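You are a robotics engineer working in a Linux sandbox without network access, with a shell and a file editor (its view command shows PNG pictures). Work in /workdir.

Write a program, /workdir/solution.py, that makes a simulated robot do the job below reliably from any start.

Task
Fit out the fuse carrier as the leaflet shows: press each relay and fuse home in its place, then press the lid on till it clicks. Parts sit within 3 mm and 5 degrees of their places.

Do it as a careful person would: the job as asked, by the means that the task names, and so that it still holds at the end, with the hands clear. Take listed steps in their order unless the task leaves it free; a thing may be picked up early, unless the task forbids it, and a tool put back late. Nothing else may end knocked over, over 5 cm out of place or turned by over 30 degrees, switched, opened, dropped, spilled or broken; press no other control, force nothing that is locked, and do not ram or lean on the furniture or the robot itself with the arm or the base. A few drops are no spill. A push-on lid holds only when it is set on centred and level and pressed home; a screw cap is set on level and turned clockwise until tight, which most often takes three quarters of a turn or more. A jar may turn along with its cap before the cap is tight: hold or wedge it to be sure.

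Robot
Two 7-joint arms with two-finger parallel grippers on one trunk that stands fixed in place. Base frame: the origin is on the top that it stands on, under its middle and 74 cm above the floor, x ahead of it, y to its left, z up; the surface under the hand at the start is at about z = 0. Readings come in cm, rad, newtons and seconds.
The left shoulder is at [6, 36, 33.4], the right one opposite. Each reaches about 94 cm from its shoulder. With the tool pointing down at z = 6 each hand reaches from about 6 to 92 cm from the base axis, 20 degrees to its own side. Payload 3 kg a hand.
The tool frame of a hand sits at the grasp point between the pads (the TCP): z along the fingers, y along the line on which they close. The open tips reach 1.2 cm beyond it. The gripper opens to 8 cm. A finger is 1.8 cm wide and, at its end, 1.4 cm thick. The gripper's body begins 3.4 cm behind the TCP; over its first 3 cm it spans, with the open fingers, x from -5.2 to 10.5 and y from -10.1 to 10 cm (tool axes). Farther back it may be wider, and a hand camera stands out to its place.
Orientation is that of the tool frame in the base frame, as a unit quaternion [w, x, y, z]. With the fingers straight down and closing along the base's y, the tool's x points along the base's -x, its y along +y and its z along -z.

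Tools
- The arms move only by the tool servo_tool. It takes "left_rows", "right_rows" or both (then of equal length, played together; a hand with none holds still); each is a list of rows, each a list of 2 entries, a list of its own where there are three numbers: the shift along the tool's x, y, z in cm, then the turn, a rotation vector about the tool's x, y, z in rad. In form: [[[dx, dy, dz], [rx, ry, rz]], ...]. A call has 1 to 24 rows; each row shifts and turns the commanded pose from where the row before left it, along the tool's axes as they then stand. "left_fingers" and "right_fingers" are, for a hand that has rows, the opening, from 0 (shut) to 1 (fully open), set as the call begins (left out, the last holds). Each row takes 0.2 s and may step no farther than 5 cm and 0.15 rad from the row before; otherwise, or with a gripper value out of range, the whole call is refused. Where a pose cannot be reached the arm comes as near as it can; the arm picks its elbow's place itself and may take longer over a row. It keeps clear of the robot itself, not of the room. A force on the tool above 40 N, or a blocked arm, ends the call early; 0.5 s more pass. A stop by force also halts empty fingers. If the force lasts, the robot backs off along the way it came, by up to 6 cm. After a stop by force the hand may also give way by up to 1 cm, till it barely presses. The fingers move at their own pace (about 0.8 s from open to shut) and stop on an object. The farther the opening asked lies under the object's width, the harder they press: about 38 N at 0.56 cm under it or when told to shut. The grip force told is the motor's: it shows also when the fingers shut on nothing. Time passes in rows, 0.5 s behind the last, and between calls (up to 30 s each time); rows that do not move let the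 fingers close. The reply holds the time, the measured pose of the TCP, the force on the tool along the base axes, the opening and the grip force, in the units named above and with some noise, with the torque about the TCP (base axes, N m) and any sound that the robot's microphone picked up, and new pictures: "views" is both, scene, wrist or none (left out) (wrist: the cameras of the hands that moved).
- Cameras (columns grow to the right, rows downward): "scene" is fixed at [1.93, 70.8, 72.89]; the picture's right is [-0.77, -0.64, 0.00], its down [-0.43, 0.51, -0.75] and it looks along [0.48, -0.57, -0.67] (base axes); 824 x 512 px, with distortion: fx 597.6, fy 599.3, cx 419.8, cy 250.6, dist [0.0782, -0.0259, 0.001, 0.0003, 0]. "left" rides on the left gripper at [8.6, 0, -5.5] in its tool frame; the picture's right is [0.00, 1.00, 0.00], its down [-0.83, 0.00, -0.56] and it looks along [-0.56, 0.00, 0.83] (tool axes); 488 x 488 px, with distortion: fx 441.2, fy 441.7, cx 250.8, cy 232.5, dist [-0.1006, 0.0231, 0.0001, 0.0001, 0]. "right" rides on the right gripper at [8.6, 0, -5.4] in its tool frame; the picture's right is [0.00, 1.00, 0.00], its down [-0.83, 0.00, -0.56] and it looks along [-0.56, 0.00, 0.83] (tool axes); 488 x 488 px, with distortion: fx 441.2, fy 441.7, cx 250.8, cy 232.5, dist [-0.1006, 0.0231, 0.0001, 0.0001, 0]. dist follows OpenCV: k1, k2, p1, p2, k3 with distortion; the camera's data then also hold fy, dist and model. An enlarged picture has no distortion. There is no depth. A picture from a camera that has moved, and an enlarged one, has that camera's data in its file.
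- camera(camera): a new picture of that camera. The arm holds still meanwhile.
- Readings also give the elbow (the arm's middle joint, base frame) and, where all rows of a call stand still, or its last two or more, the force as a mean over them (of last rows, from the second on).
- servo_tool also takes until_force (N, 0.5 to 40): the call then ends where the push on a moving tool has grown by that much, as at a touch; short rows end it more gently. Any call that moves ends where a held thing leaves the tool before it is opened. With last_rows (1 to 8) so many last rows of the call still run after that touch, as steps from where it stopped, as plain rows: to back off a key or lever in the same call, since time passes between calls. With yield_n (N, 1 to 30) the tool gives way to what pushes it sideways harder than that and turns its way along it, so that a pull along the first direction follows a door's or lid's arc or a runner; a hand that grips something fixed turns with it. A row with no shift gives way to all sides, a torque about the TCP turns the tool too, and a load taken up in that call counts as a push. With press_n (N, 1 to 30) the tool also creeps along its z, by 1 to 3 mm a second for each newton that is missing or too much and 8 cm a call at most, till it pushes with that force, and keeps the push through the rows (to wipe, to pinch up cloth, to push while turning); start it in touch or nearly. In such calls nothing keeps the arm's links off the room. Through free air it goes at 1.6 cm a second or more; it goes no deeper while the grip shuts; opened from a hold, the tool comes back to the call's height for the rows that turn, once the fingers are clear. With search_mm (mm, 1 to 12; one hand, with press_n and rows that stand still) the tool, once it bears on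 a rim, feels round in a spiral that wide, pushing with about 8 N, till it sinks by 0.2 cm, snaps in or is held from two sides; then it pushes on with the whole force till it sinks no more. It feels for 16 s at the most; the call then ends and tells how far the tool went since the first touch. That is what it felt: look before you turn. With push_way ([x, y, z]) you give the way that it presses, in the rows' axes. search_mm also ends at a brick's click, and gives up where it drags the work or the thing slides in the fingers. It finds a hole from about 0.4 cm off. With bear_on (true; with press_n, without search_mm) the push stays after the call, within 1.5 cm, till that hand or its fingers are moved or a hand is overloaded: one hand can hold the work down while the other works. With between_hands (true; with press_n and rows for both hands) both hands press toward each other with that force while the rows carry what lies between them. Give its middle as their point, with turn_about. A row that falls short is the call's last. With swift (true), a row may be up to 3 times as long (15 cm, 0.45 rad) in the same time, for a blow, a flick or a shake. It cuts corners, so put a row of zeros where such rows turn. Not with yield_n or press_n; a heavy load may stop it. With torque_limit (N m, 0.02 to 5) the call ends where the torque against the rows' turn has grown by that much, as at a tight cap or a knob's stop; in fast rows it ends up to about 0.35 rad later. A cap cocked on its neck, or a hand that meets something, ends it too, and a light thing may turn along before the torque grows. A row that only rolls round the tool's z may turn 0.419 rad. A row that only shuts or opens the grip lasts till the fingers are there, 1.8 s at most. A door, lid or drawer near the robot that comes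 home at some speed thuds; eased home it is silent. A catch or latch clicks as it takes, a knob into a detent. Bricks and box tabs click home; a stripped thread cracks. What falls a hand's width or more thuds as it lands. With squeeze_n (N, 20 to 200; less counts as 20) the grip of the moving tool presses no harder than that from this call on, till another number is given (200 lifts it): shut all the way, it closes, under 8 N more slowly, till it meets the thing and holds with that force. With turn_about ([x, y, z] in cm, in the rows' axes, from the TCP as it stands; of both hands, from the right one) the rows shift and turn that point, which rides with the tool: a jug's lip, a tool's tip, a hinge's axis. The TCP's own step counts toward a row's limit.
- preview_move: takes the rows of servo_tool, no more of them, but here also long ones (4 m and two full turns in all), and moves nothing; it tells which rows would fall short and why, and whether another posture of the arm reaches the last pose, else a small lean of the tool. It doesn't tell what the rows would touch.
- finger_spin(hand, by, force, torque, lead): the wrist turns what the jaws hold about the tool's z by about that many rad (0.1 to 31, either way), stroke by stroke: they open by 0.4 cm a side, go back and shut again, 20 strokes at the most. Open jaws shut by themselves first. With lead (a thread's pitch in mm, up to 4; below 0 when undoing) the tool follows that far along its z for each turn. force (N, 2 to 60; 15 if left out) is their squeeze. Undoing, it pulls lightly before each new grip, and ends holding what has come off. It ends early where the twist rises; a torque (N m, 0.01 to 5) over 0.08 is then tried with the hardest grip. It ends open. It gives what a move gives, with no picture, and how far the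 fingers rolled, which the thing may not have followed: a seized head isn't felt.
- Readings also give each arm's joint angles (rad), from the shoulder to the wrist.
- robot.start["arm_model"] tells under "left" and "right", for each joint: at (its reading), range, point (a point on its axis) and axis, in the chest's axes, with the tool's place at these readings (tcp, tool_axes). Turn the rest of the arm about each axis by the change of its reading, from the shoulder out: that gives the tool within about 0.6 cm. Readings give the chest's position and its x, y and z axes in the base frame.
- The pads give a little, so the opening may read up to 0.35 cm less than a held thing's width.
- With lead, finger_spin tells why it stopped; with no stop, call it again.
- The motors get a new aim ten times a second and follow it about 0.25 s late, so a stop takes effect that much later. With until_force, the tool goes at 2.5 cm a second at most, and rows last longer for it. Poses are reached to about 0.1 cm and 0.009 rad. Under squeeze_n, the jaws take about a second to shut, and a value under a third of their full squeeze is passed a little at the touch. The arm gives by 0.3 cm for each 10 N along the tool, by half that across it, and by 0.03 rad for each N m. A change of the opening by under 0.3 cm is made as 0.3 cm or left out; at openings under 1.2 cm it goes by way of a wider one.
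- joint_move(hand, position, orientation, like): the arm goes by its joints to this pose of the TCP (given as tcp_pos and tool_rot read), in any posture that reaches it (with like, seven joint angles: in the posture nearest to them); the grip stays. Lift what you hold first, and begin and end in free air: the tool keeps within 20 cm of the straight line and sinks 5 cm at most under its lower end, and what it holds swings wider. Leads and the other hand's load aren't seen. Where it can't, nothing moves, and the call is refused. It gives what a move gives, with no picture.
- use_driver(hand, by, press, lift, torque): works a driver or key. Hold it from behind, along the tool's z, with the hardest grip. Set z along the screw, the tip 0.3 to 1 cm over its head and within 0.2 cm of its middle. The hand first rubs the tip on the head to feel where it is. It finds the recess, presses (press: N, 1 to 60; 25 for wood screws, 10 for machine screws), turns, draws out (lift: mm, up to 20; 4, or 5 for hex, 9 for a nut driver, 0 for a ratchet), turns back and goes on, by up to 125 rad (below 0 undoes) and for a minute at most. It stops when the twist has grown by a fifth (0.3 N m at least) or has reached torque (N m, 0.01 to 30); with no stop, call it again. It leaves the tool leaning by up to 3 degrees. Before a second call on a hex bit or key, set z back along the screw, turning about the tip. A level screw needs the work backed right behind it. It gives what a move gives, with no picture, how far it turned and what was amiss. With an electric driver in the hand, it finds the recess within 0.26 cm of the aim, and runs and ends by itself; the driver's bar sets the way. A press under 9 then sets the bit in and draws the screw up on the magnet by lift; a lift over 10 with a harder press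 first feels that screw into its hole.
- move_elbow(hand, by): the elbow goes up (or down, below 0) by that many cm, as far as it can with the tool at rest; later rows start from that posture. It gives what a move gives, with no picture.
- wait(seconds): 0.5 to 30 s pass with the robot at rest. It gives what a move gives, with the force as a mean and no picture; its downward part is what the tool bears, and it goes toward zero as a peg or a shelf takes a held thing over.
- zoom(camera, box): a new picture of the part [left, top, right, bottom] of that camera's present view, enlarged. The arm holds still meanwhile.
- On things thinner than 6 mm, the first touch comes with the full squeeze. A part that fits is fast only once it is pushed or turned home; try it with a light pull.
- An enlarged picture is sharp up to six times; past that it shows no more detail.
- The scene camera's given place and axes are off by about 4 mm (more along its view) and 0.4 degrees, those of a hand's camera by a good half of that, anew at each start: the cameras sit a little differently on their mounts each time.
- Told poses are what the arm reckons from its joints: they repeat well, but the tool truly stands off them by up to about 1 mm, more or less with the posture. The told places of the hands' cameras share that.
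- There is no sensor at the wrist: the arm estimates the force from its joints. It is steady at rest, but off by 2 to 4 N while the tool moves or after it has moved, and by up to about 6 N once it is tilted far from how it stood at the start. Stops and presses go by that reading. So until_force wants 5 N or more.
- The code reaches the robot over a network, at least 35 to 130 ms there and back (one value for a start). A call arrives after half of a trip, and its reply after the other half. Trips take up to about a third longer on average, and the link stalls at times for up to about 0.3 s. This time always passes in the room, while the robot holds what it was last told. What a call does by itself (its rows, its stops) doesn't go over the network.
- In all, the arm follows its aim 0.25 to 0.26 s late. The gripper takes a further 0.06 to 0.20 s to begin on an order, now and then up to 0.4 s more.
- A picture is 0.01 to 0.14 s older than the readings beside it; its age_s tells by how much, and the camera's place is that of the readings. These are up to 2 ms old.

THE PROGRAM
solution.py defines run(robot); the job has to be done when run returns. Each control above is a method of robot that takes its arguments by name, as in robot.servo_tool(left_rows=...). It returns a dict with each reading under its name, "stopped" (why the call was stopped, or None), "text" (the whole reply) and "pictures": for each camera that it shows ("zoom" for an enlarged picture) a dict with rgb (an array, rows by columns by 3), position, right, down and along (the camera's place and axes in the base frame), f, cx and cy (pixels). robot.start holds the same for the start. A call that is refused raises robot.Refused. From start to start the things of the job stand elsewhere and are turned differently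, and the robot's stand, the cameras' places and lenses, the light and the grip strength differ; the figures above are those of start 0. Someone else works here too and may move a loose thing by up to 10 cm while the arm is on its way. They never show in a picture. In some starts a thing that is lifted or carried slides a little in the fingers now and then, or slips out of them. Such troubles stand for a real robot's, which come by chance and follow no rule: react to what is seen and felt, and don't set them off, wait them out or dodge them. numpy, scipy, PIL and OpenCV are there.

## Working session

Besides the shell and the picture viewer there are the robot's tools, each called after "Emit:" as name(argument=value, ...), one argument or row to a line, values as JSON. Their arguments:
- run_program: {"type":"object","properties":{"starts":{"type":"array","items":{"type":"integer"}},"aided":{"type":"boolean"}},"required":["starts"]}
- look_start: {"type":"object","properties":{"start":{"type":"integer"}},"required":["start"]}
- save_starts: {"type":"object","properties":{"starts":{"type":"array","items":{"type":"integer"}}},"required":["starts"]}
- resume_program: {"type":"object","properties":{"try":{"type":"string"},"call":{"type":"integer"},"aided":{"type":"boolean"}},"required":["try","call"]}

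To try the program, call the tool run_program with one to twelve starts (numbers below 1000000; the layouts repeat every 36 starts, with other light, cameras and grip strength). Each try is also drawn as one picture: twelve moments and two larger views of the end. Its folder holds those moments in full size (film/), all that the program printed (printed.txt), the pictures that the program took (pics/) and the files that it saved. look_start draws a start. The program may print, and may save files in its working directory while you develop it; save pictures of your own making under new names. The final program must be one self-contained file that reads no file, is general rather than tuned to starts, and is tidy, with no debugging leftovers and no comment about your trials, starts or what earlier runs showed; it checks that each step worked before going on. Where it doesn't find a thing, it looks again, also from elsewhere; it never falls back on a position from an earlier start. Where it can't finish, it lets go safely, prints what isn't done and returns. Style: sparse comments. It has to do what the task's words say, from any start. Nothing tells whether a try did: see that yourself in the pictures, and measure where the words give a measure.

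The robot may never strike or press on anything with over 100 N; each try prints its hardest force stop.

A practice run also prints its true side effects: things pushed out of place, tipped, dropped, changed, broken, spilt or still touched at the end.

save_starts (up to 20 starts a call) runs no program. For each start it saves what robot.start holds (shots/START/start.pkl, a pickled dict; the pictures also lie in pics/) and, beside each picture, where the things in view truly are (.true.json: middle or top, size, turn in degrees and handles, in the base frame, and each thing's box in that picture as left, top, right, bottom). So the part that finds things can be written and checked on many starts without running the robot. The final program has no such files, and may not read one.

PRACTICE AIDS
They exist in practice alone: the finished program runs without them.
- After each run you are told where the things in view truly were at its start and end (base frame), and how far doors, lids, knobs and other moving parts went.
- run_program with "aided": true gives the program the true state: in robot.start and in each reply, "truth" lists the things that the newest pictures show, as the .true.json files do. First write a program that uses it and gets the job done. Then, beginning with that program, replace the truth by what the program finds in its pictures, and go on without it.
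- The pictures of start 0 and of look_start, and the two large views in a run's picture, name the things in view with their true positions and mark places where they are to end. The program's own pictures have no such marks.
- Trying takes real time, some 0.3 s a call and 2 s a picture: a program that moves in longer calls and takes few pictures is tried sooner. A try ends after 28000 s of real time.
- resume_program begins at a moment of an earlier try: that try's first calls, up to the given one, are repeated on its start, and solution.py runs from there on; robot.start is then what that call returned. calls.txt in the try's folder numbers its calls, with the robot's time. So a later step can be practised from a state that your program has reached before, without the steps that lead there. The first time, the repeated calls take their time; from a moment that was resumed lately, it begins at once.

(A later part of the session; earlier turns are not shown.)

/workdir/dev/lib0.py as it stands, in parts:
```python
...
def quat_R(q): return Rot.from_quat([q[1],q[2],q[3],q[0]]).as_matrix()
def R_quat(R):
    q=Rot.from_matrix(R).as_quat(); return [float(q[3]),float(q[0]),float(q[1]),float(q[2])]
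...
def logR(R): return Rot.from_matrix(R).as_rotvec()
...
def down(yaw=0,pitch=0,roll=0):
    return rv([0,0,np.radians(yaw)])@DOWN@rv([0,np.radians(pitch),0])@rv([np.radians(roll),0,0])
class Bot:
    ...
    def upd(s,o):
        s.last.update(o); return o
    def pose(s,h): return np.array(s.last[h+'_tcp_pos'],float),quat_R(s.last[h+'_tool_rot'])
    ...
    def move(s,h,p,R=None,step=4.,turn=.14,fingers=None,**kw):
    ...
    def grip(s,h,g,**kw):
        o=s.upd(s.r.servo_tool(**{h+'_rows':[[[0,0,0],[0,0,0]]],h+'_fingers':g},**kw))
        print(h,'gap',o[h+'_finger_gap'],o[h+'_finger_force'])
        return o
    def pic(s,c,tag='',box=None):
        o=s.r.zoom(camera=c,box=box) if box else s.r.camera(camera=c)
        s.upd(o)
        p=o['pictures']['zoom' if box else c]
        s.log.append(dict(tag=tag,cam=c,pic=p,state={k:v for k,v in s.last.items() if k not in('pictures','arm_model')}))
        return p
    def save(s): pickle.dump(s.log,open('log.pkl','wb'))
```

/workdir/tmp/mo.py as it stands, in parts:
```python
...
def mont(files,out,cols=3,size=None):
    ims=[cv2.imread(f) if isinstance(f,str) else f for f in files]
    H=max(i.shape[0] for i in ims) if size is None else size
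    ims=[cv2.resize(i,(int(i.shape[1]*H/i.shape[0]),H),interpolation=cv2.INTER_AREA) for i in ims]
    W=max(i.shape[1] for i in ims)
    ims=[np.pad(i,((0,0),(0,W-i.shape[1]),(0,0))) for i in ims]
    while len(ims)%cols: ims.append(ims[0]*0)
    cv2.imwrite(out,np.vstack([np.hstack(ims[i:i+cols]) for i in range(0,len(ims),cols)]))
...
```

View /workdir/tmp/a.png

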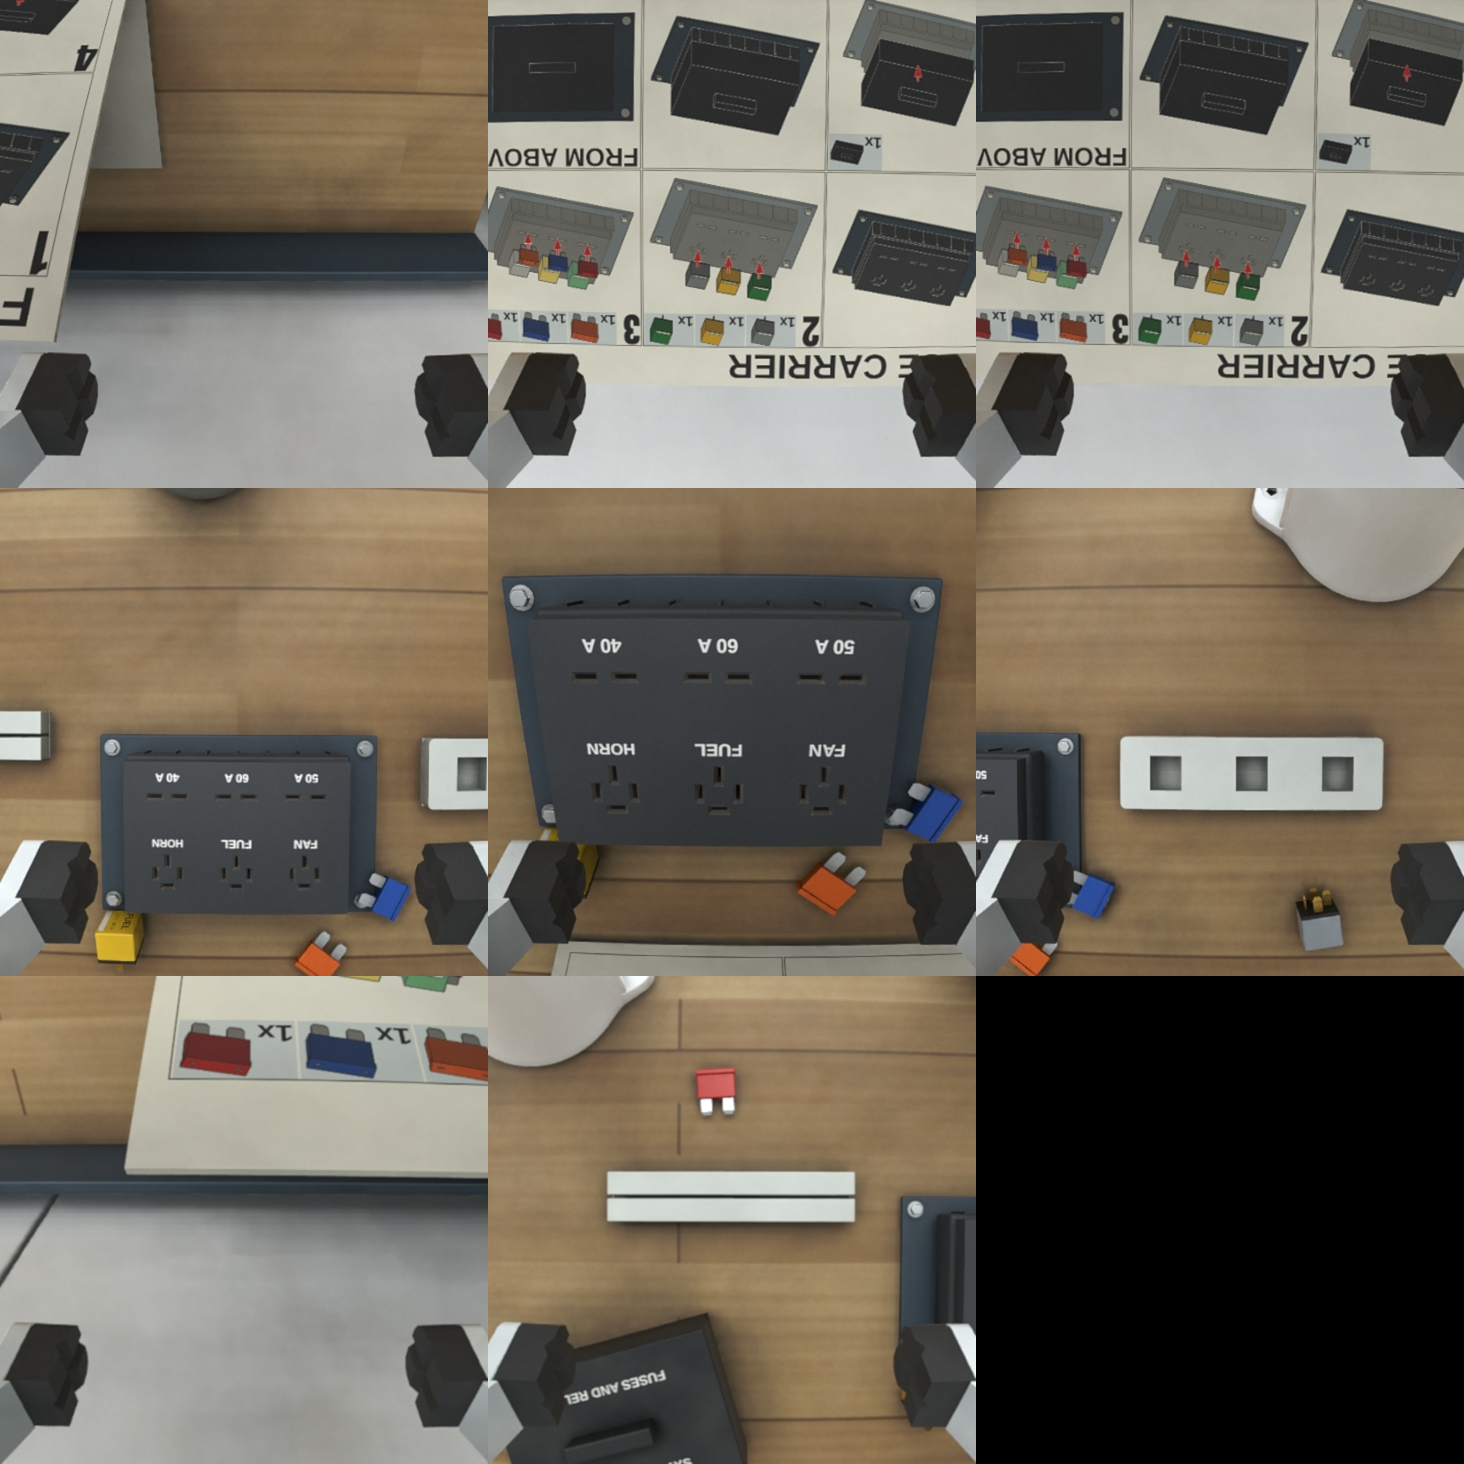

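View /workdir/tmp/b.png

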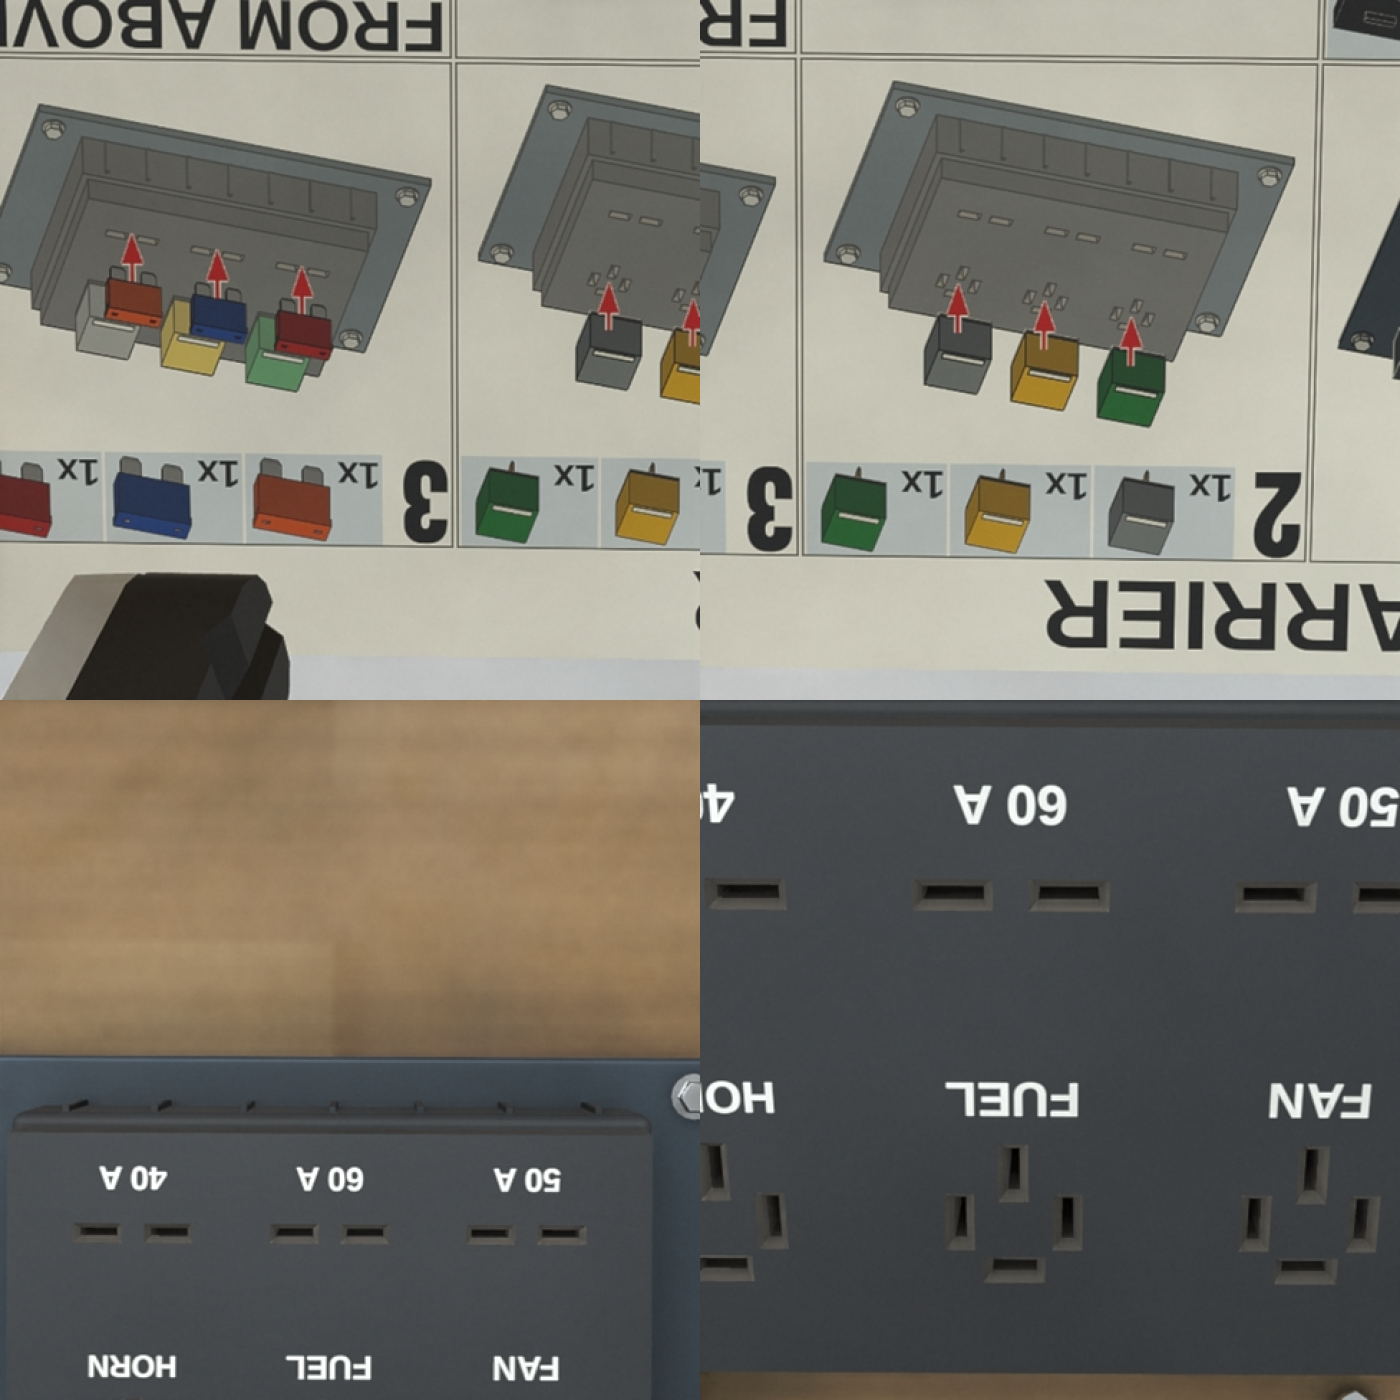

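```bash
cd /workdir; cat >> dev/lib0.py <<'E'
CAM_P=np.array([8.6,0,-5.5]); CAM_R=np.array([[0,1,0],[-.8272,0,-.5619],[-.5619,0,.8272]]).T
def cam_pose(c,target,up):
    """tool pose that puts the camera at c looking at target, picture's up toward up"""
    c=np.array(c,float); a=np.array(target,float)-c; a/=np.linalg.norm(a)
    r=np.cross(a,np.array(up,float)); r/=np.linalg.norm(r); d=np.cross(a,r)
    R=np.c_[r,d,a]@CAM_R.T
    R=Rot.from_matrix(R).as_matrix()
    return c-R@CAM_P,R
def proj(p,X):
    d=np.array(X,float)-p['position']
    x,y,z=d@p['right'],d@p['down'],d@p['along']; x,y=x/z,y/z
    if 'dist' in p:
        k=p['dist']; r=x*x+y*y; g=1+k[0]*r+k[1]*r*r
        x,y=x*g+2*k[2]*x*y+k[3]*(r+2*x*x),y*g+k[2]*(r+2*y*y)+2*k[3]*x*y
    return np.stack([p['f']*x+p['cx'],p.get('fy',p['f'])*y+p['cy']],-1)
def zoom_at(b,h,X,half,tag):
    p=b.pic(h,tag+'_full'); u=proj(p,X); d=np.linalg.norm(np.array(X)-p['position']); w=p['f']*half/d
    return b.pic(h,tag,[int(u[0]-w),int(u[1]-w),int(u[0]+w),int(u[1]+w)])
E
cat > dev/e2.py <<'E'
def run(robot):
    b=Bot(robot)
    b.move('right',[45,-30,34],down(0))
    b.move('left',[36,25,34],down(0))
    # relays and fuses close
    b.move('left',[36,33,12],down(0,10))
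    zoom_at(b,'left',[36.6,31.5,1.4],3,'grey')
    b.move('left',[33,40,12],down(-33,0))
    zoom_at(b,'left',[34,41.1,1.4],3,'green')
    b.move('left',[36,12,14],down(0,25))
    zoom_at(b,'left',[40.4,9.5,.4],3,'orange')
    b.move('left',[36,-4,14],down(0,10))
    zoom_at(b,'left',[38.8,-5.7,1.5],3,'yellow')
    b.move('left',[30,20,30],down(0,0))
    # the right hand from the side
    b.move('right',[30,-15,22],down(0),fingers=.35)
    b.move('left',*cam_pose([30,22,26],[30,-15,26],[0,0,1]))
    b.pic('left','hand_y')
    b.pic('left','hand_y',[170,170,330,330])
    b.move('right',[30,-15,22],down(90))
    b.pic('left','hand_x')
    b.pic('left','hand_x',[170,170,330,330])
    b.move('right',[30,-15,22],down(90),fingers=0)
    b.grip('right',0)
    b.pic('left','hand_x',[170,170,330,330])
    b.move('right',[40,-30,30],down(0),fingers=1)
    b.move('left',[30,20,30],down(0,0))
    b.move('left',*cam_pose([22,24,28],[0,0,10],[0,0,1]))
    b.pic('left','post')
    b.pic('scene')
    b.save()
E
cat dev/lib0.py dev/e2.py > solution.py
```

```text
(no output)
```

Emit:
run_program(
  starts=[0],
  aided=true,
)

```text
start 0: the program ran to its end; ended at 38 s after 30 calls; force stops 0; side effects: none; picture: runs/005_start0/film.png
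truly, at the start (base frame, cm): green fan relay middle [34.0, 41.1, 1.4], turned -33.0 degrees; yellow fuel relay middle [38.8, -5.7, 1.5], turned 0.0 degrees; grey horn relay middle [36.6, 31.5, 1.4], turned 9.0 degrees; blue maxi fuse middle [35.3, 14.1, 0.8], turned 153.0 degrees; orange maxi fuse middle [40.4, 9.5, 0.4], turned 52.0 degrees; fuse carrier lid middle [39.6, -28.3, 3.1], turned 106.0 degrees; leaflet middle [55.0, 13.4, 13.3], turned -90.0 degrees
truly, at the end (base frame, cm): green fan relay middle [34.0, 41.1, 1.4], turned -33.0 degrees; yellow fuel relay middle [38.8, -5.7, 1.5], turned 0.0 degrees; grey horn relay middle [36.6, 31.5, 1.4], turned 9.0 degrees; red maxi fuse middle [15.4, -21.6, 0.4], turned -87.0 degrees; orange maxi fuse middle [40.4, 9.5, 0.4], turned 52.0 degrees; fuse carrier lid middle [39.6, -28.3, 3.1], turned 106.0 degrees; leaflet middle [55.0, 13.4, 13.3], turned -90.0 degrees
right at [ 44.88 -30.    34.  ] err [-0.12  0.    0.  ] rot [ 0.115  0.    -0.115] q [ 0.536 -0.513 -0.351  2.531 -0.188  1.103  0.312] F [1.9, -0.8, -1.1] gap 7.99 t 2.3
left at [36.05 24.98 34.04] err [ 0.05 -0.02  0.04] rot [0.115 0.    0.   ] q [ 0.072 -0.768  0.251  2.716  0.185  1.185  0.185] F [1.7, 1.3, -0.7] gap 7.99 t 4.5
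left at [35.94 32.97 11.99] err [-0.06 -0.03 -0.01] rot [-0.352  0.212 -0.084] q [-0.061 -0.185  0.175  2.92   0.099  0.583  0.017] F [-0.6, -0.2, 0.3] gap 7.99 t 6.5
left at [32.96 40.03 12.04] err [-0.04  0.03  0.04] rot [ 0.187 -0.175  0.227] q [-1.028 -0.637  1.251  3.033  1.121  0.674 -1.436] F [-0.4, -0.5, -1.3] gap 7.99 t 9.2
left at [35.97 11.92 14.01] err [-0.03 -0.08  0.01] rot [ 0.398 -0.178 -0.323] q [-1.073 -0.763  1.658  2.443  0.949  1.363 -0.127] F [-0.4, 1.8, 0.4] gap 7.99 t 11.7
left at [36.09 -4.04 14.1 ] err [ 0.09 -0.04  0.1 ] rot [-0.104  0.098  0.124] q [-0.956 -0.88   1.775  2.227  1.107  1.206  0.161] F [-0.5, 0.4, 0.4] gap 7.99 t 13.3
left at [29.94 20.1  29.82] err [-0.06  0.1  -0.18] rot [-0.573  0.115  0.   ] q [-0.316 -1.189  0.808  2.822  0.757  1.419 -0.086] F [1.4, -1.1, 0.3] gap 7.99 t 15.8
right at [ 29.98 -15.03  22.05] err [-0.02 -0.03  0.05] rot [-0.115  0.    -0.229] q [ 0.731 -0.552 -0.016  2.925 -0.014  0.77   0.733] F [1.2, 0.3, -0.3] gap 2.84 t 17.8
left at [30.04 12.59 21.96] err [ 0.04  -0.028 -0.017] rot [-0.035 -0.186  0.177] q [-0.632  0.634  0.567  2.772  1.388  1.819 -0.141] F [-0.1, -1.0, 1.5] gap 7.99 t 22.0
right at [ 29.96 -15.05  22.03] err [-0.04 -0.05  0.03] rot [0.    0.    0.405] q [ 1.035 -0.583 -0.368  2.918 -0.283  0.794 -0.654] F [0.8, 0.8, -0.4] gap 2.84 t 25.3
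right at [ 30.04 -15.01  22.03] err [ 0.04 -0.01  0.03] rot [ 0.     0.    -0.324] q [ 1.033 -0.578 -0.367  2.916 -0.279  0.792 -0.646] F [0.8, 0.7, -0.1] gap 0.0 t 26.9
right gap 0.0 25.9
right at [ 40.03 -29.96  29.99] err [ 0.03  0.04 -0.01] rot [0.115 0.115 0.115] q [ 0.471 -0.627 -0.29   2.73  -0.195  1.028  0.333] F [1.6, 0.0, -1.6] gap 7.95 t 30.8
left at [30.05 20.   30.11] err [0.05 0.   0.11] rot [ 0.229  0.115 -0.344] q [-0.332 -1.194  0.82   2.808  0.754  1.433 -0.093] F [-0.5, -0.4, -1.2] gap 7.99 t 35.0
left at [17.75 19.28 19.83] err [-0.017 -0.103 -0.109] rot [-0.042  0.141  0.3  ] q [-0.742  0.175  0.714  2.89   0.808  1.665  0.166] F [0.2, -2.4, 2.2] gap 7.99 t 38.2
```

```bash
cd /workdir; cat > tmp/lg.py <<'E'
import pickle,sys,cv2,numpy as np
sys.path.insert(0,'tmp'); from mo import mont
L=pickle.load(open(sys.argv[1]+'/log.pkl','rb'))
idx=[int(x) for x in sys.argv[5:]] or range(len(L))
ims=[]
for i in idx:
    im=L[i]['pic']['rgb'][:,:,::-1].copy(); cv2.putText(im,f"{i} {L[i]['tag']}",(5,20),0,.6,(0,0,255),2); ims.append(im)
mont(ims,sys.argv[2],int(sys.argv[3]),int(sys.argv[4]))
print([(i,l['tag'],l['pic']['rgb'].shape) for i,l in enumerate(L)])
E
python3 tmp/lg.py runs/005_start0 tmp/a.png 2 500 1 3 5 7; python3 tmp/lg.py runs/005_start0 tmp/b.png 3 488 8 9 10 11 12 13
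```

```text
[(0, 'grey_full', (488, 488, 3)), (1, 'grey', (488, 488, 3)), (2, 'green_full', (488, 488, 3)), (3, 'green', (488, 488, 3)), (4, 'orange_full', (488, 488, 3)), (5, 'orange', (488, 488, 3)), (6, 'yellow_full', (488, 488, 3)), (7, 'yellow', (488, 488, 3)), (8, 'hand_y', (488, 488, 3)), (9, 'hand_y', (488, 488, 3)), (10, 'hand_x', (488, 488, 3)), (11, 'hand_x', (488, 488, 3)), (12, 'hand_x', (488, 488, 3)), (13, 'post', (488, 488, 3)), (14, '', (512, 824, 3))]
[(0, 'grey_full', (488, 488, 3)), (1, 'grey', (488, 488, 3)), (2, 'green_full', (488, 488, 3)), (3, 'green', (488, 488, 3)), (4, 'orange_full', (488, 488, 3)), (5, 'orange', (488, 488, 3)), (6, 'yellow_full', (488, 488, 3)), (7, 'yellow', (488, 488, 3)), (8, 'hand_y', (488, 488, 3)), (9, 'hand_y', (488, 488, 3)), (10, 'hand_x', (488, 488, 3)), (11, 'hand_x', (488, 488, 3)), (12, 'hand_x', (488, 488, 3)), (13, 'post', (488, 488, 3)), (14, '', (512, 824, 3))]
```

View /workdir/tmp/a.png

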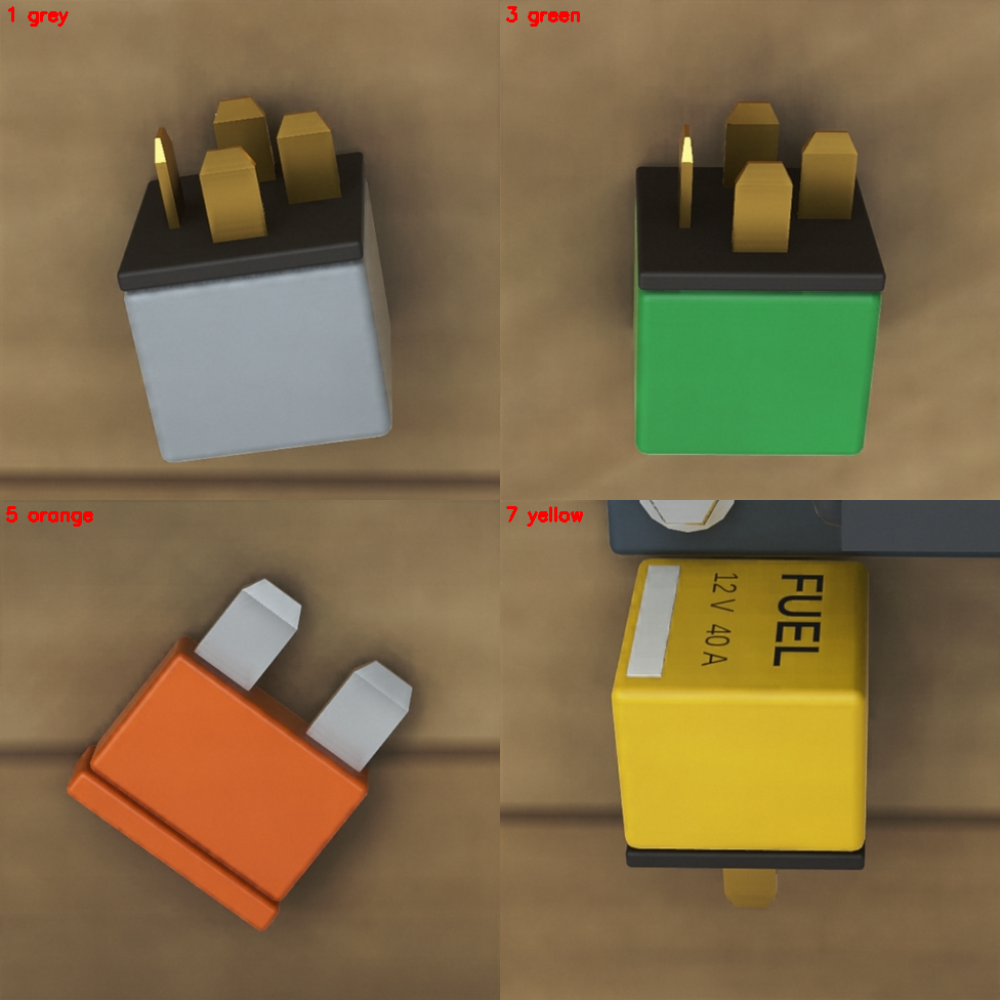

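View /workdir/tmp/b.png

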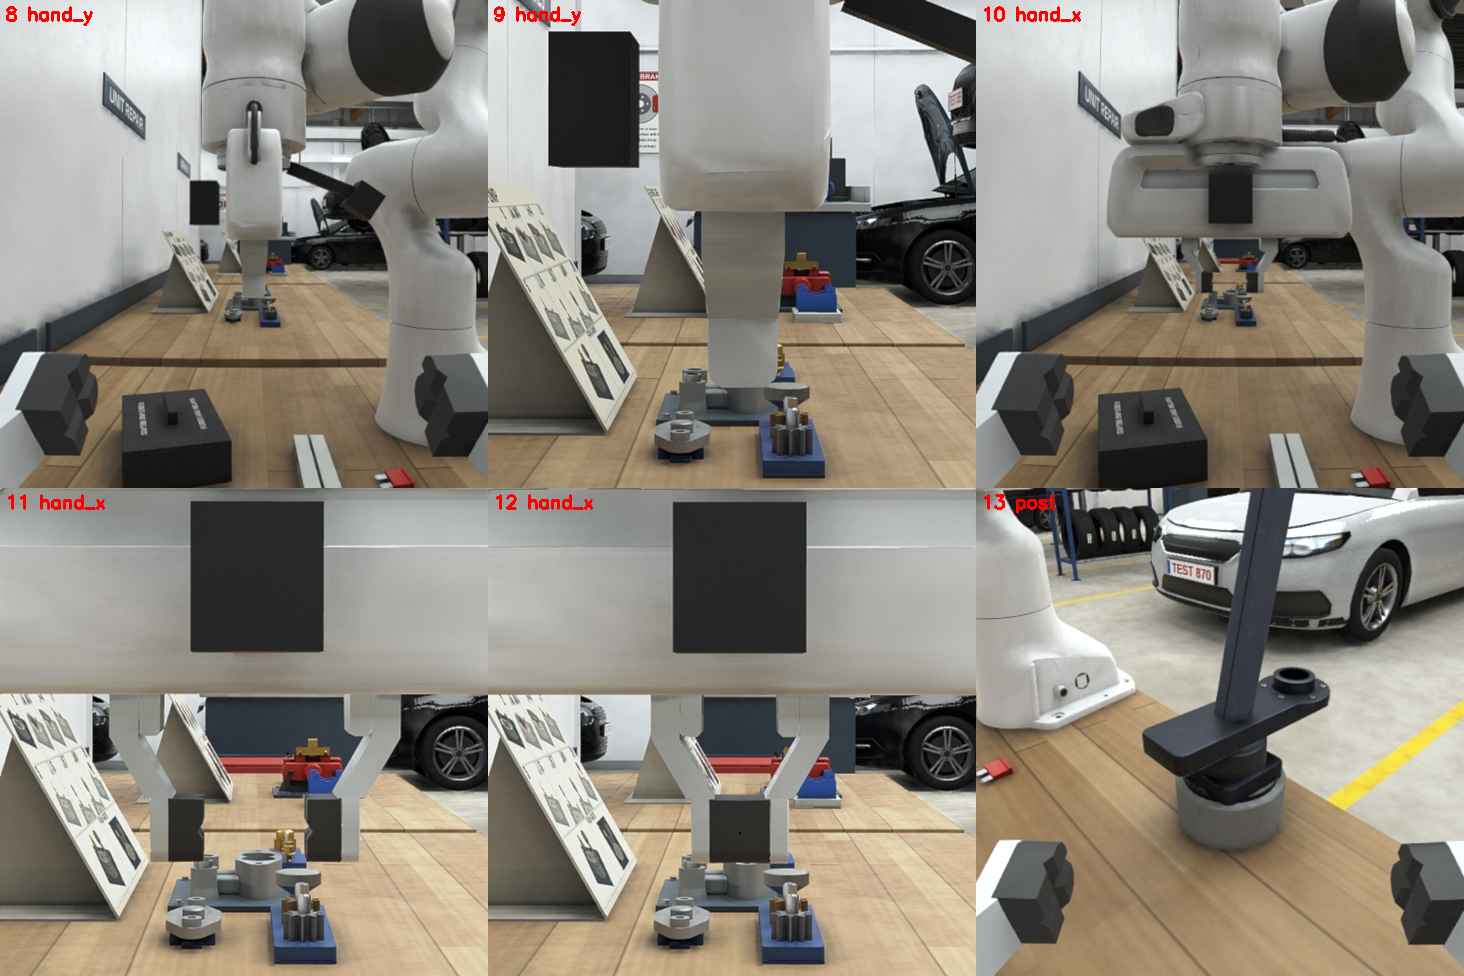

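```bash
cd /workdir
cat >> dev/lib0.py <<'E'
class Kin:
    def __init__(s,start,h):
        m=start['arm_model'][h]; c=np.array(start['chest position'],float)
        s.q0=np.array(m['at']); s.lo,s.hi=np.array(m['range']).T
        s.pt=np.array(m['point'])+c; s.ax=np.array(m['axis']); s.ax/=np.linalg.norm(s.ax,axis=1)[:,None]
        s.p=np.array(m['tcp'])+c; s.R=Rot.from_matrix(np.array(m['tool_axes']).T).as_matrix()
    def fk(s,q):
        R=np.eye(3); t=np.zeros(3); P=[];A=[]
        Rs=Rot.from_rotvec(s.ax*(q-s.q0)[:,None]).as_matrix()
        for i in range(7):
            P.append(R@s.pt[i]+t); A.append(R@s.ax[i])
            t=t+R@(s.pt[i]-Rs[i]@s.pt[i]); R=R@Rs[i]
        return R@s.p+t,R@s.R,np.array(P),np.array(A)
    def ik(s,p,R,q,m=.12,n=80):
        q=np.array(q,float); mid=(s.lo+s.hi)/2; hw=(s.hi-s.lo)/2
        for it in range(n):
            pp,RR,P,A=s.fk(q)
            e=np.r_[(p-pp)/30,logR(R@RR.T)]
            J=np.r_[np.cross(A,pp-P).T/30,A.T]
            Ji=J.T@np.linalg.inv(J@J.T+1e-3*np.eye(6))
            u=(q-mid)/hw
            dq=Ji@e
            if it<n-12: dq+=(np.eye(7)-Ji@J)@(-.6*u**5-.05*u)
            q=np.clip(q+dq/max(1,abs(dq).max()/.4),s.lo+m,s.hi-m)
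        return (q if np.linalg.norm(e)<2e-3 else None)
    def best(s,p,R,tries=12):
        rng=np.random.default_rng(0); out=[]
        for i in range(tries):
            q=np.array([0,0,0,2.2,0,1.1,0])+rng.uniform(-1,1,7)*[1,.5,1,.3,1,.5,2.5]*(i>0)
            q=s.ik(np.array(p,float),R,q)
            if q is not None:
                u=(q-(s.lo+s.hi)/2)/((s.hi-s.lo)/2); out.append(((u**4).sum()+.3*u[[0,2]]@u[[0,2]],q))
        return min(out,key=lambda x:x[0])[1] if out else None
def jmove(b,h,p,R,q=None):
    k=Kin(b.r.start,h); p=np.array(p,float)
    if q is None: q=k.best(p,R)
    t=b.last['time_s']
    try:
        o=b.upd(b.r.joint_move(hand=h,position=p.tolist(),orientation=R_quat(R),**({'like':q.tolist()} if q is not None else {})))
    except b.r.Refused as e:
        print('REFUSED',e); return None
    pp,RR=b.pose(h); qq=np.array(b.last[h+'_joint angles'])
    print('jm',h,p,'err',pp-p,np.degrees(logR(RR@R.T)),'q',qq,'dq',None if q is None else abs(qq-q).max().round(3),'fkerr',k.fk(qq)[0]-pp,'dt',round(b.last['time_s']-t,1),o['stopped'])
    return o
E
cat > tmp/k.py <<'E'
exec(open('dev/lib0.py').read())
for s in range(0,36,6):
    d=pickle.load(open(f'shots/{s}/start.pkl','rb'))
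    print(s,d['arm_model']['left']['point'][0],d['arm_model']['right']['point'][0],d['pictures']['left']['f'],d['pictures']['left']['cx'],d['pictures']['left']['cy'],d['pictures']['left']['dist'],d['pictures']['left']['rgb'].shape, d['pictures']['scene']['rgb'].shape)
    for h in ['left','right']:
        p=d['pictures'][h]; R=quat_R(d[h+'_tool_rot']); print('   ',R.T@(p['position']-d[h+'_tcp_pos']),R.T@p['along'])
d=pickle.load(open(f'shots/0/start.pkl','rb'))
K={h:Kin(d,h) for h in ['left','right']}
for h in K:
    p,R,P,A=K[h].fk(np.zeros(7)); print(h,p,R,P,A,sep='\n')
for h in K:
    for yaw in (0,90,180,270):
        print(h,yaw,[K[h].best([28,y,6],down(yaw)) for y in (-14,0,14)])
E
python3 tmp/k.py
```

```text
0 [6.0, 36.0, 0.0] [6.0, -36.0, 0.0] 441.2 250.8 232.5 [-0.101  0.023  0.     0.     0.   ] (488, 488, 3) (512, 824, 3)
    [ 8.58 -0.07 -5.51] [-0.562  0.001  0.827]
    [ 8.48  0.11 -5.34] [-0.563 -0.     0.827]
6 [6.0, 36.0, 0.0] [6.0, -36.0, 0.0] 441.2 250.8 232.5 [-0.101  0.023  0.     0.     0.   ] (488, 488, 3) (512, 824, 3)
    [ 8.61 -0.1  -5.49] [-0.562  0.001  0.827]
    [ 8.51   0.109 -5.35 ] [-0.562  0.001  0.827]
12 [6.0, 36.0, 0.0] [6.0, -36.0, 0.0] 441.2 250.8 232.5 [-0.101  0.023  0.     0.     0.   ] (488, 488, 3) (512, 824, 3)
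    [ 8.62 -0.08 -5.49] [-0.563  0.001  0.827]
    [ 8.488  0.157 -5.354] [-0.562  0.001  0.827]
18 [6.0, 36.0, 0.0] [6.0, -36.0, 0.0] 441.2 250.8 232.5 [-0.101  0.023  0.     0.     0.   ] (488, 488, 3) (512, 824, 3)
    [ 8.59 -0.11 -5.47] [-0.562  0.002  0.827]
    [ 8.5   0.12 -5.35] [-0.562  0.002  0.827]
24 [6.0, 36.0, 0.0] [6.0, -36.0, 0.0] 441.2 250.8 232.5 [-0.101  0.023  0.     0.     0.   ] (488, 488, 3) (512, 824, 3)
    [ 8.62 -0.08 -5.46] [-0.563 -0.002  0.827]
    [ 8.51  0.12 -5.32] [-0.564 -0.002  0.826]
30 [6.0, 36.0, 0.0] [6.0, -36.0, 0.0] 441.2 250.8 232.5 [-0.101  0.023  0.     0.     0.   ] (488, 488, 3) (512, 824, 3)
    [ 8.61  -0.093 -5.49 ] [-0.563  0.001  0.827]
    [ 8.531  0.12  -5.303] [-0.564  0.001  0.826]
left
[ -2.8    36.006 124.093]
[[ 1.  0.  0.]
 [-0.  1. -0.]
 [-0.  0.  1.]]
[[  6.01   36.01   33.39 ]
 [  6.01   36.01   33.39 ]
 [  6.009  36.007  64.997]
 [ 14.258  36.011  64.99 ]
 [  6.005  36.012 103.386]
 [  6.005  36.012 103.386]
 [ -2.797  36.006 114.093]]
[[ 0.  0. -1.]
 [ 0.  1.  0.]
 [-0.  0. -1.]
 [ 0.  1.  0.]
 [-0.  0. -1.]
 [ 0.  1.  0.]
 [-0.  0. -1.]]
right
[ -2.786 -35.994 124.082]
[[ 1. -0. -0.]
 [ 0.  1. -0.]
 [ 0.  0.  1.]]
[[  6.01  -35.99   33.39 ]
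 [  6.01  -35.99   33.39 ]
 [  6.017 -35.989  64.991]
 [ 14.262 -35.991  64.993]
 [  6.016 -35.991 103.389]
 [  6.016 -35.991 103.389]
 [ -2.791 -35.995 114.082]]
[[ 0.  0.  1.]
 [-0.  1.  0.]
 [ 0. -0.  1.]
 [-0.  1.  0.]
 [ 0.  0.  1.]
 [-0.  1.  0.]
 [-0. -0.  1.]]
left 0 [array([ 1.445,  0.493, -0.263,  2.213,  0.278,  0.466,  0.962]), array([ 1.277,  0.263, -0.21 ,  2.634,  0.215,  0.256,  0.866]), array([-0.658, -0.721,  1.837,  2.832,  1.473,  0.695, -0.181])]
left 90 [array([ 0.12 ,  0.875,  1.013,  2.13 , -1.105,  0.817, -2.855]), array([-0.322,  0.752,  1.149,  2.522, -1.266,  0.712, -2.837]), array([-0.885,  0.657,  1.29 ,  2.834, -1.439,  0.634, -2.969])]
left 180 [array([ 0.458,  0.608,  0.652,  2.178, -0.696,  0.572, -1.511]), array([-0.009,  0.45 ,  0.867,  2.567, -0.919,  0.43 , -1.464]), array([-0.72 ,  0.399,  1.179,  2.855, -1.254,  0.388, -1.483])]
left 270 [array([ 0.686,  0.528,  0.433,  2.201, -0.459,  0.498, -0.096]), array([ 0.29 ,  0.333,  0.609,  2.602, -0.634,  0.321, -0.089]), array([-0.551,  0.267,  1.049,  2.88 , -1.082,  0.262, -0.021])]
right 0 [array([-0.659, -0.722,  1.838,  2.832,  1.474,  0.695, -0.182]), array([ 1.277,  0.263, -0.21 ,  2.634,  0.217,  0.256,  0.864]), array([ 1.445,  0.493, -0.263,  2.213,  0.279,  0.465,  0.961])]
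right 90 [array([-0.549,  0.268,  1.047,  2.88 , -1.083,  0.263, -0.02 ]), array([ 0.29 ,  0.334,  0.608,  2.603, -0.635,  0.321, -0.089]), array([ 0.686,  0.529,  0.433,  2.201, -0.459,  0.498, -0.095])]
right 180 [array([-0.72 ,  0.4  ,  1.178,  2.855, -1.255,  0.388, -1.482]), array([-0.01 ,  0.45 ,  0.867,  2.568, -0.92 ,  0.43 , -1.463]), array([ 0.458,  0.608,  0.652,  2.178, -0.697,  0.571, -1.51 ])]
right 270 [array([-0.885,  0.656,  1.289,  2.835, -1.439,  0.633, -2.969]), array([-0.322,  0.752,  1.148,  2.523, -1.266,  0.711, -2.837]), array([ 0.12 ,  0.875,  1.013,  2.131, -1.105,  0.817, -2.855])]
```

```bash
cd /workdir; cat > dev/e3.py <<'E'
def run(robot):
    b=Bot(robot)
    jmove(b,'right',[40,-45,36],down(0))
    jmove(b,'left',[36,20,34],down(0))
    C=np.array([30,0,24.])
    th=np.radians(50)
    zB=np.array([0,np.sin(th),-np.cos(th)]); u=-zB; a=np.array([0,-np.cos(th),-np.sin(th)])
    for kind,be,d in (('cross',15,1.4),('cross',0,1.7),('same',0,2.3)):
        be=np.radians(be)
        zA=a*np.cos(be)+u*np.sin(be); xA=-u*np.cos(be)+a*np.sin(be); RA=np.c_[xA,np.cross(zA,xA),zA]
        xB=np.array([-1.,0,0]) if kind=='cross' else a
        RB=np.c_[xB,np.cross(zB,xB),zB]
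        print(kind)
        jmove(b,'left',C,RA)
        b.grip('left',2.8/8)
        jmove(b,'right',C+u*(d+8),RB)
        b.grip('right',3.6/8)
        rows=[[[0,0,.5],[0,0,0]]]*20
        o=robot.preview_move(right_rows=rows); print(o)
        b.move('right',C+u*(d+2),RB,step=1)
        for k in (1.5,1,.5,0):
            o=b.move('right',C+u*(d+k),RB,step=.25,until_force=8)
            if o['stopped']: print(o['text']); break
        b.pic('left',kind); b.pic('right',kind); b.pic('scene',kind)
        b.move('right',C+u*(d+10),RB,step=1)
    b.save()
E
cat dev/lib0.py dev/e3.py > solution.py
```

```text
(no output)
```

Emit:
run_program(
  starts=[15],
  aided=true,
)

```text
start 15: the program ran to its end; ended at 60 s after 44 calls; force stops 0; side effects: none; picture: runs/006_start15/film.png
truly, at the start (base frame, cm): green fan relay middle [6.3, 14.2, 1.4], turned 8.0 degrees; yellow fuel relay middle [33.5, 19.2, 1.4], turned 64.0 degrees; grey horn relay middle [20.2, 21.4, 1.4], turned 169.0 degrees; red maxi fuse middle [22.5, 6.0, 0.7], turned -12.0 degrees; blue maxi fuse middle [27.8, -12.4, 0.4], turned 95.0 degrees; orange maxi fuse middle [17.1, 6.2, 0.4], turned -54.0 degrees; fuse carrier lid middle [41.7, -20.5, 3.1], turned 180.0 degrees; leaflet middle [52.6, 14.5, 13.3], turned -81.0 degrees
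truly, at the end (base frame, cm): green fan relay middle [6.3, 14.2, 1.4], turned 8.0 degrees; yellow fuel relay middle [33.5, 19.2, 1.4], turned 64.0 degrees; grey horn relay middle [20.2, 21.4, 1.4], turned 169.0 degrees; red maxi fuse middle [22.5, 6.0, 0.7], turned -12.0 degrees; blue maxi fuse middle [27.8, -12.4, 0.4], turned 95.0 degrees; orange maxi fuse middle [17.1, 6.2, 0.4], turned -54.0 degrees; fuse carrier lid middle [41.7, -20.5, 3.1], turned 180.0 degrees; leaflet middle [52.6, 14.5, 13.3], turned -81.0 degrees
44  0.499  2.756  1.497  0.51  -1.873] dq 0.028 fkerr [ 0.06  -0.     0.048] dt 1.0 None
left gap 2.77 0.0
jm right [30.    -7.89  30.621] err [ 0.    -0.02  -0.051] [ 0.122 -0.039 -0.108] q [ 0.297 -0.777  0.374  2.943  1.415  0.923 -1.874] dq None fkerr [ 0.004 -0.019 -0.018] dt 6.3 None
right gap 3.58 0.1
{'stopped': None, 'text': 'every row is in reach', 'every row is in reach': '', 'truth': [{'name': 'green fan relay', 'centre': [6.3, 14.2, 1.4], 'size': [2.8, 2.8, 3.7], 'yaw': 8.0, 'tilt': 90, 'foot_top_z': [0.0, 2.8]}, {'name': 'yellow fuel relay', 'centre': [33.5, 19.2, 1.4], 'size': [2.8, 2.8, 3.7], 'yaw': 64.0, 'tilt': 90, 'foot_top_z': [0.0, 2.8]}, {'name': 'grey horn relay', 'centre': [20.2, 21.4, 1.4], 'size': [2.8, 2.8, 3.7], 'yaw': 169.0, 'tilt': 90, 'foot_top_z': [0.0, 2.8]}, {'name': 'red maxi fuse', 'centre': [22.5, 6.0, 0.7], 'size': [2.9, 0.9, 3.4], 'yaw': -12.0, 'tilt': 90, 'foot_top_z': [0.0, 1.5]}, {'name': 'blue maxi fuse', 'centre': [27.8, -12.4, 0.4], 'size': [2.9, 0.9, 3.4], 'yaw': 95.0, 'tilt': 87, 'foot_top_z': [-0.1, 0.9]}, {'name': 'orange maxi fuse', 'centre': [17.1, 6.2, 0.4], 'size': [2.9, 0.9, 3.4], 'yaw': -54.0, 'tilt': 87, 'foot_top_z': [-0.1, 0.9]}, {'name': 'fuse carrier lid', 'centre': [41.7, -20.5, 3.1],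 'size': [15.8, 11.0, 6.2], 'yaw': 180.0, 'tilt': 0, 'foot_top_z': [0.0, 6.2]}, {'name': 'leaflet', 'centre': [52.6, 14.5, 13.3], 'size': [42.0, 19.3, 26.5], 'yaw': -81.0, 'tilt': 0, 'foot_top_z': [0.0, 26.5]}], 'pictures': {}}
right at [29.97 -3.22 26.76] err [-0.03   0.074 -0.004] rot [0.014 0.    0.   ] q [ 0.333 -0.548  0.51   2.862  1.646  0.764 -2.023] F [-0.2, 0.5, 1.2] gap 3.58 t 51.8
right at [30.02 -2.97 26.49] err [ 0.02  -0.059  0.047] rot [ 0.122 -0.039 -0.108] q [ 0.333 -0.532  0.517  2.855  1.658  0.756 -2.033] F [-0.1, 0.5, 1.8] gap 3.58 t 52.9
right at [30.02 -2.54 26.16] err [ 0.02  -0.012  0.039] rot [0.014 0.    0.   ] q [ 0.333 -0.511  0.527  2.847  1.677  0.744 -2.049] F [0.3, 0.6, 1.1] gap 3.58 t 54.1
right at [29.99 -2.15 25.77] err [-0.01  -0.005 -0.03 ] rot [0.014 0.    0.   ] q [ 0.335 -0.49   0.539  2.838  1.7    0.73  -2.066] F [-0.2, 0.6, 1.0] gap 3.58 t 55.4
right at [30.02 -1.76 25.49] err [0.02  0.002 0.012] rot [0.014 0.    0.   ] q [ 0.333 -0.468  0.55   2.827  1.716  0.717 -2.08 ] F [-0.3, 1.8, 1.2] gap 3.58 t 56.5
right at [30.   -9.38 31.88] err [ 0.     0.042 -0.026] rot [0.014 0.    0.   ] q [ 0.291 -0.84   0.314  2.957  1.332  0.969 -1.831] F [-0.9, 0.5, -1.1] gap 3.58 t 59.6
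```

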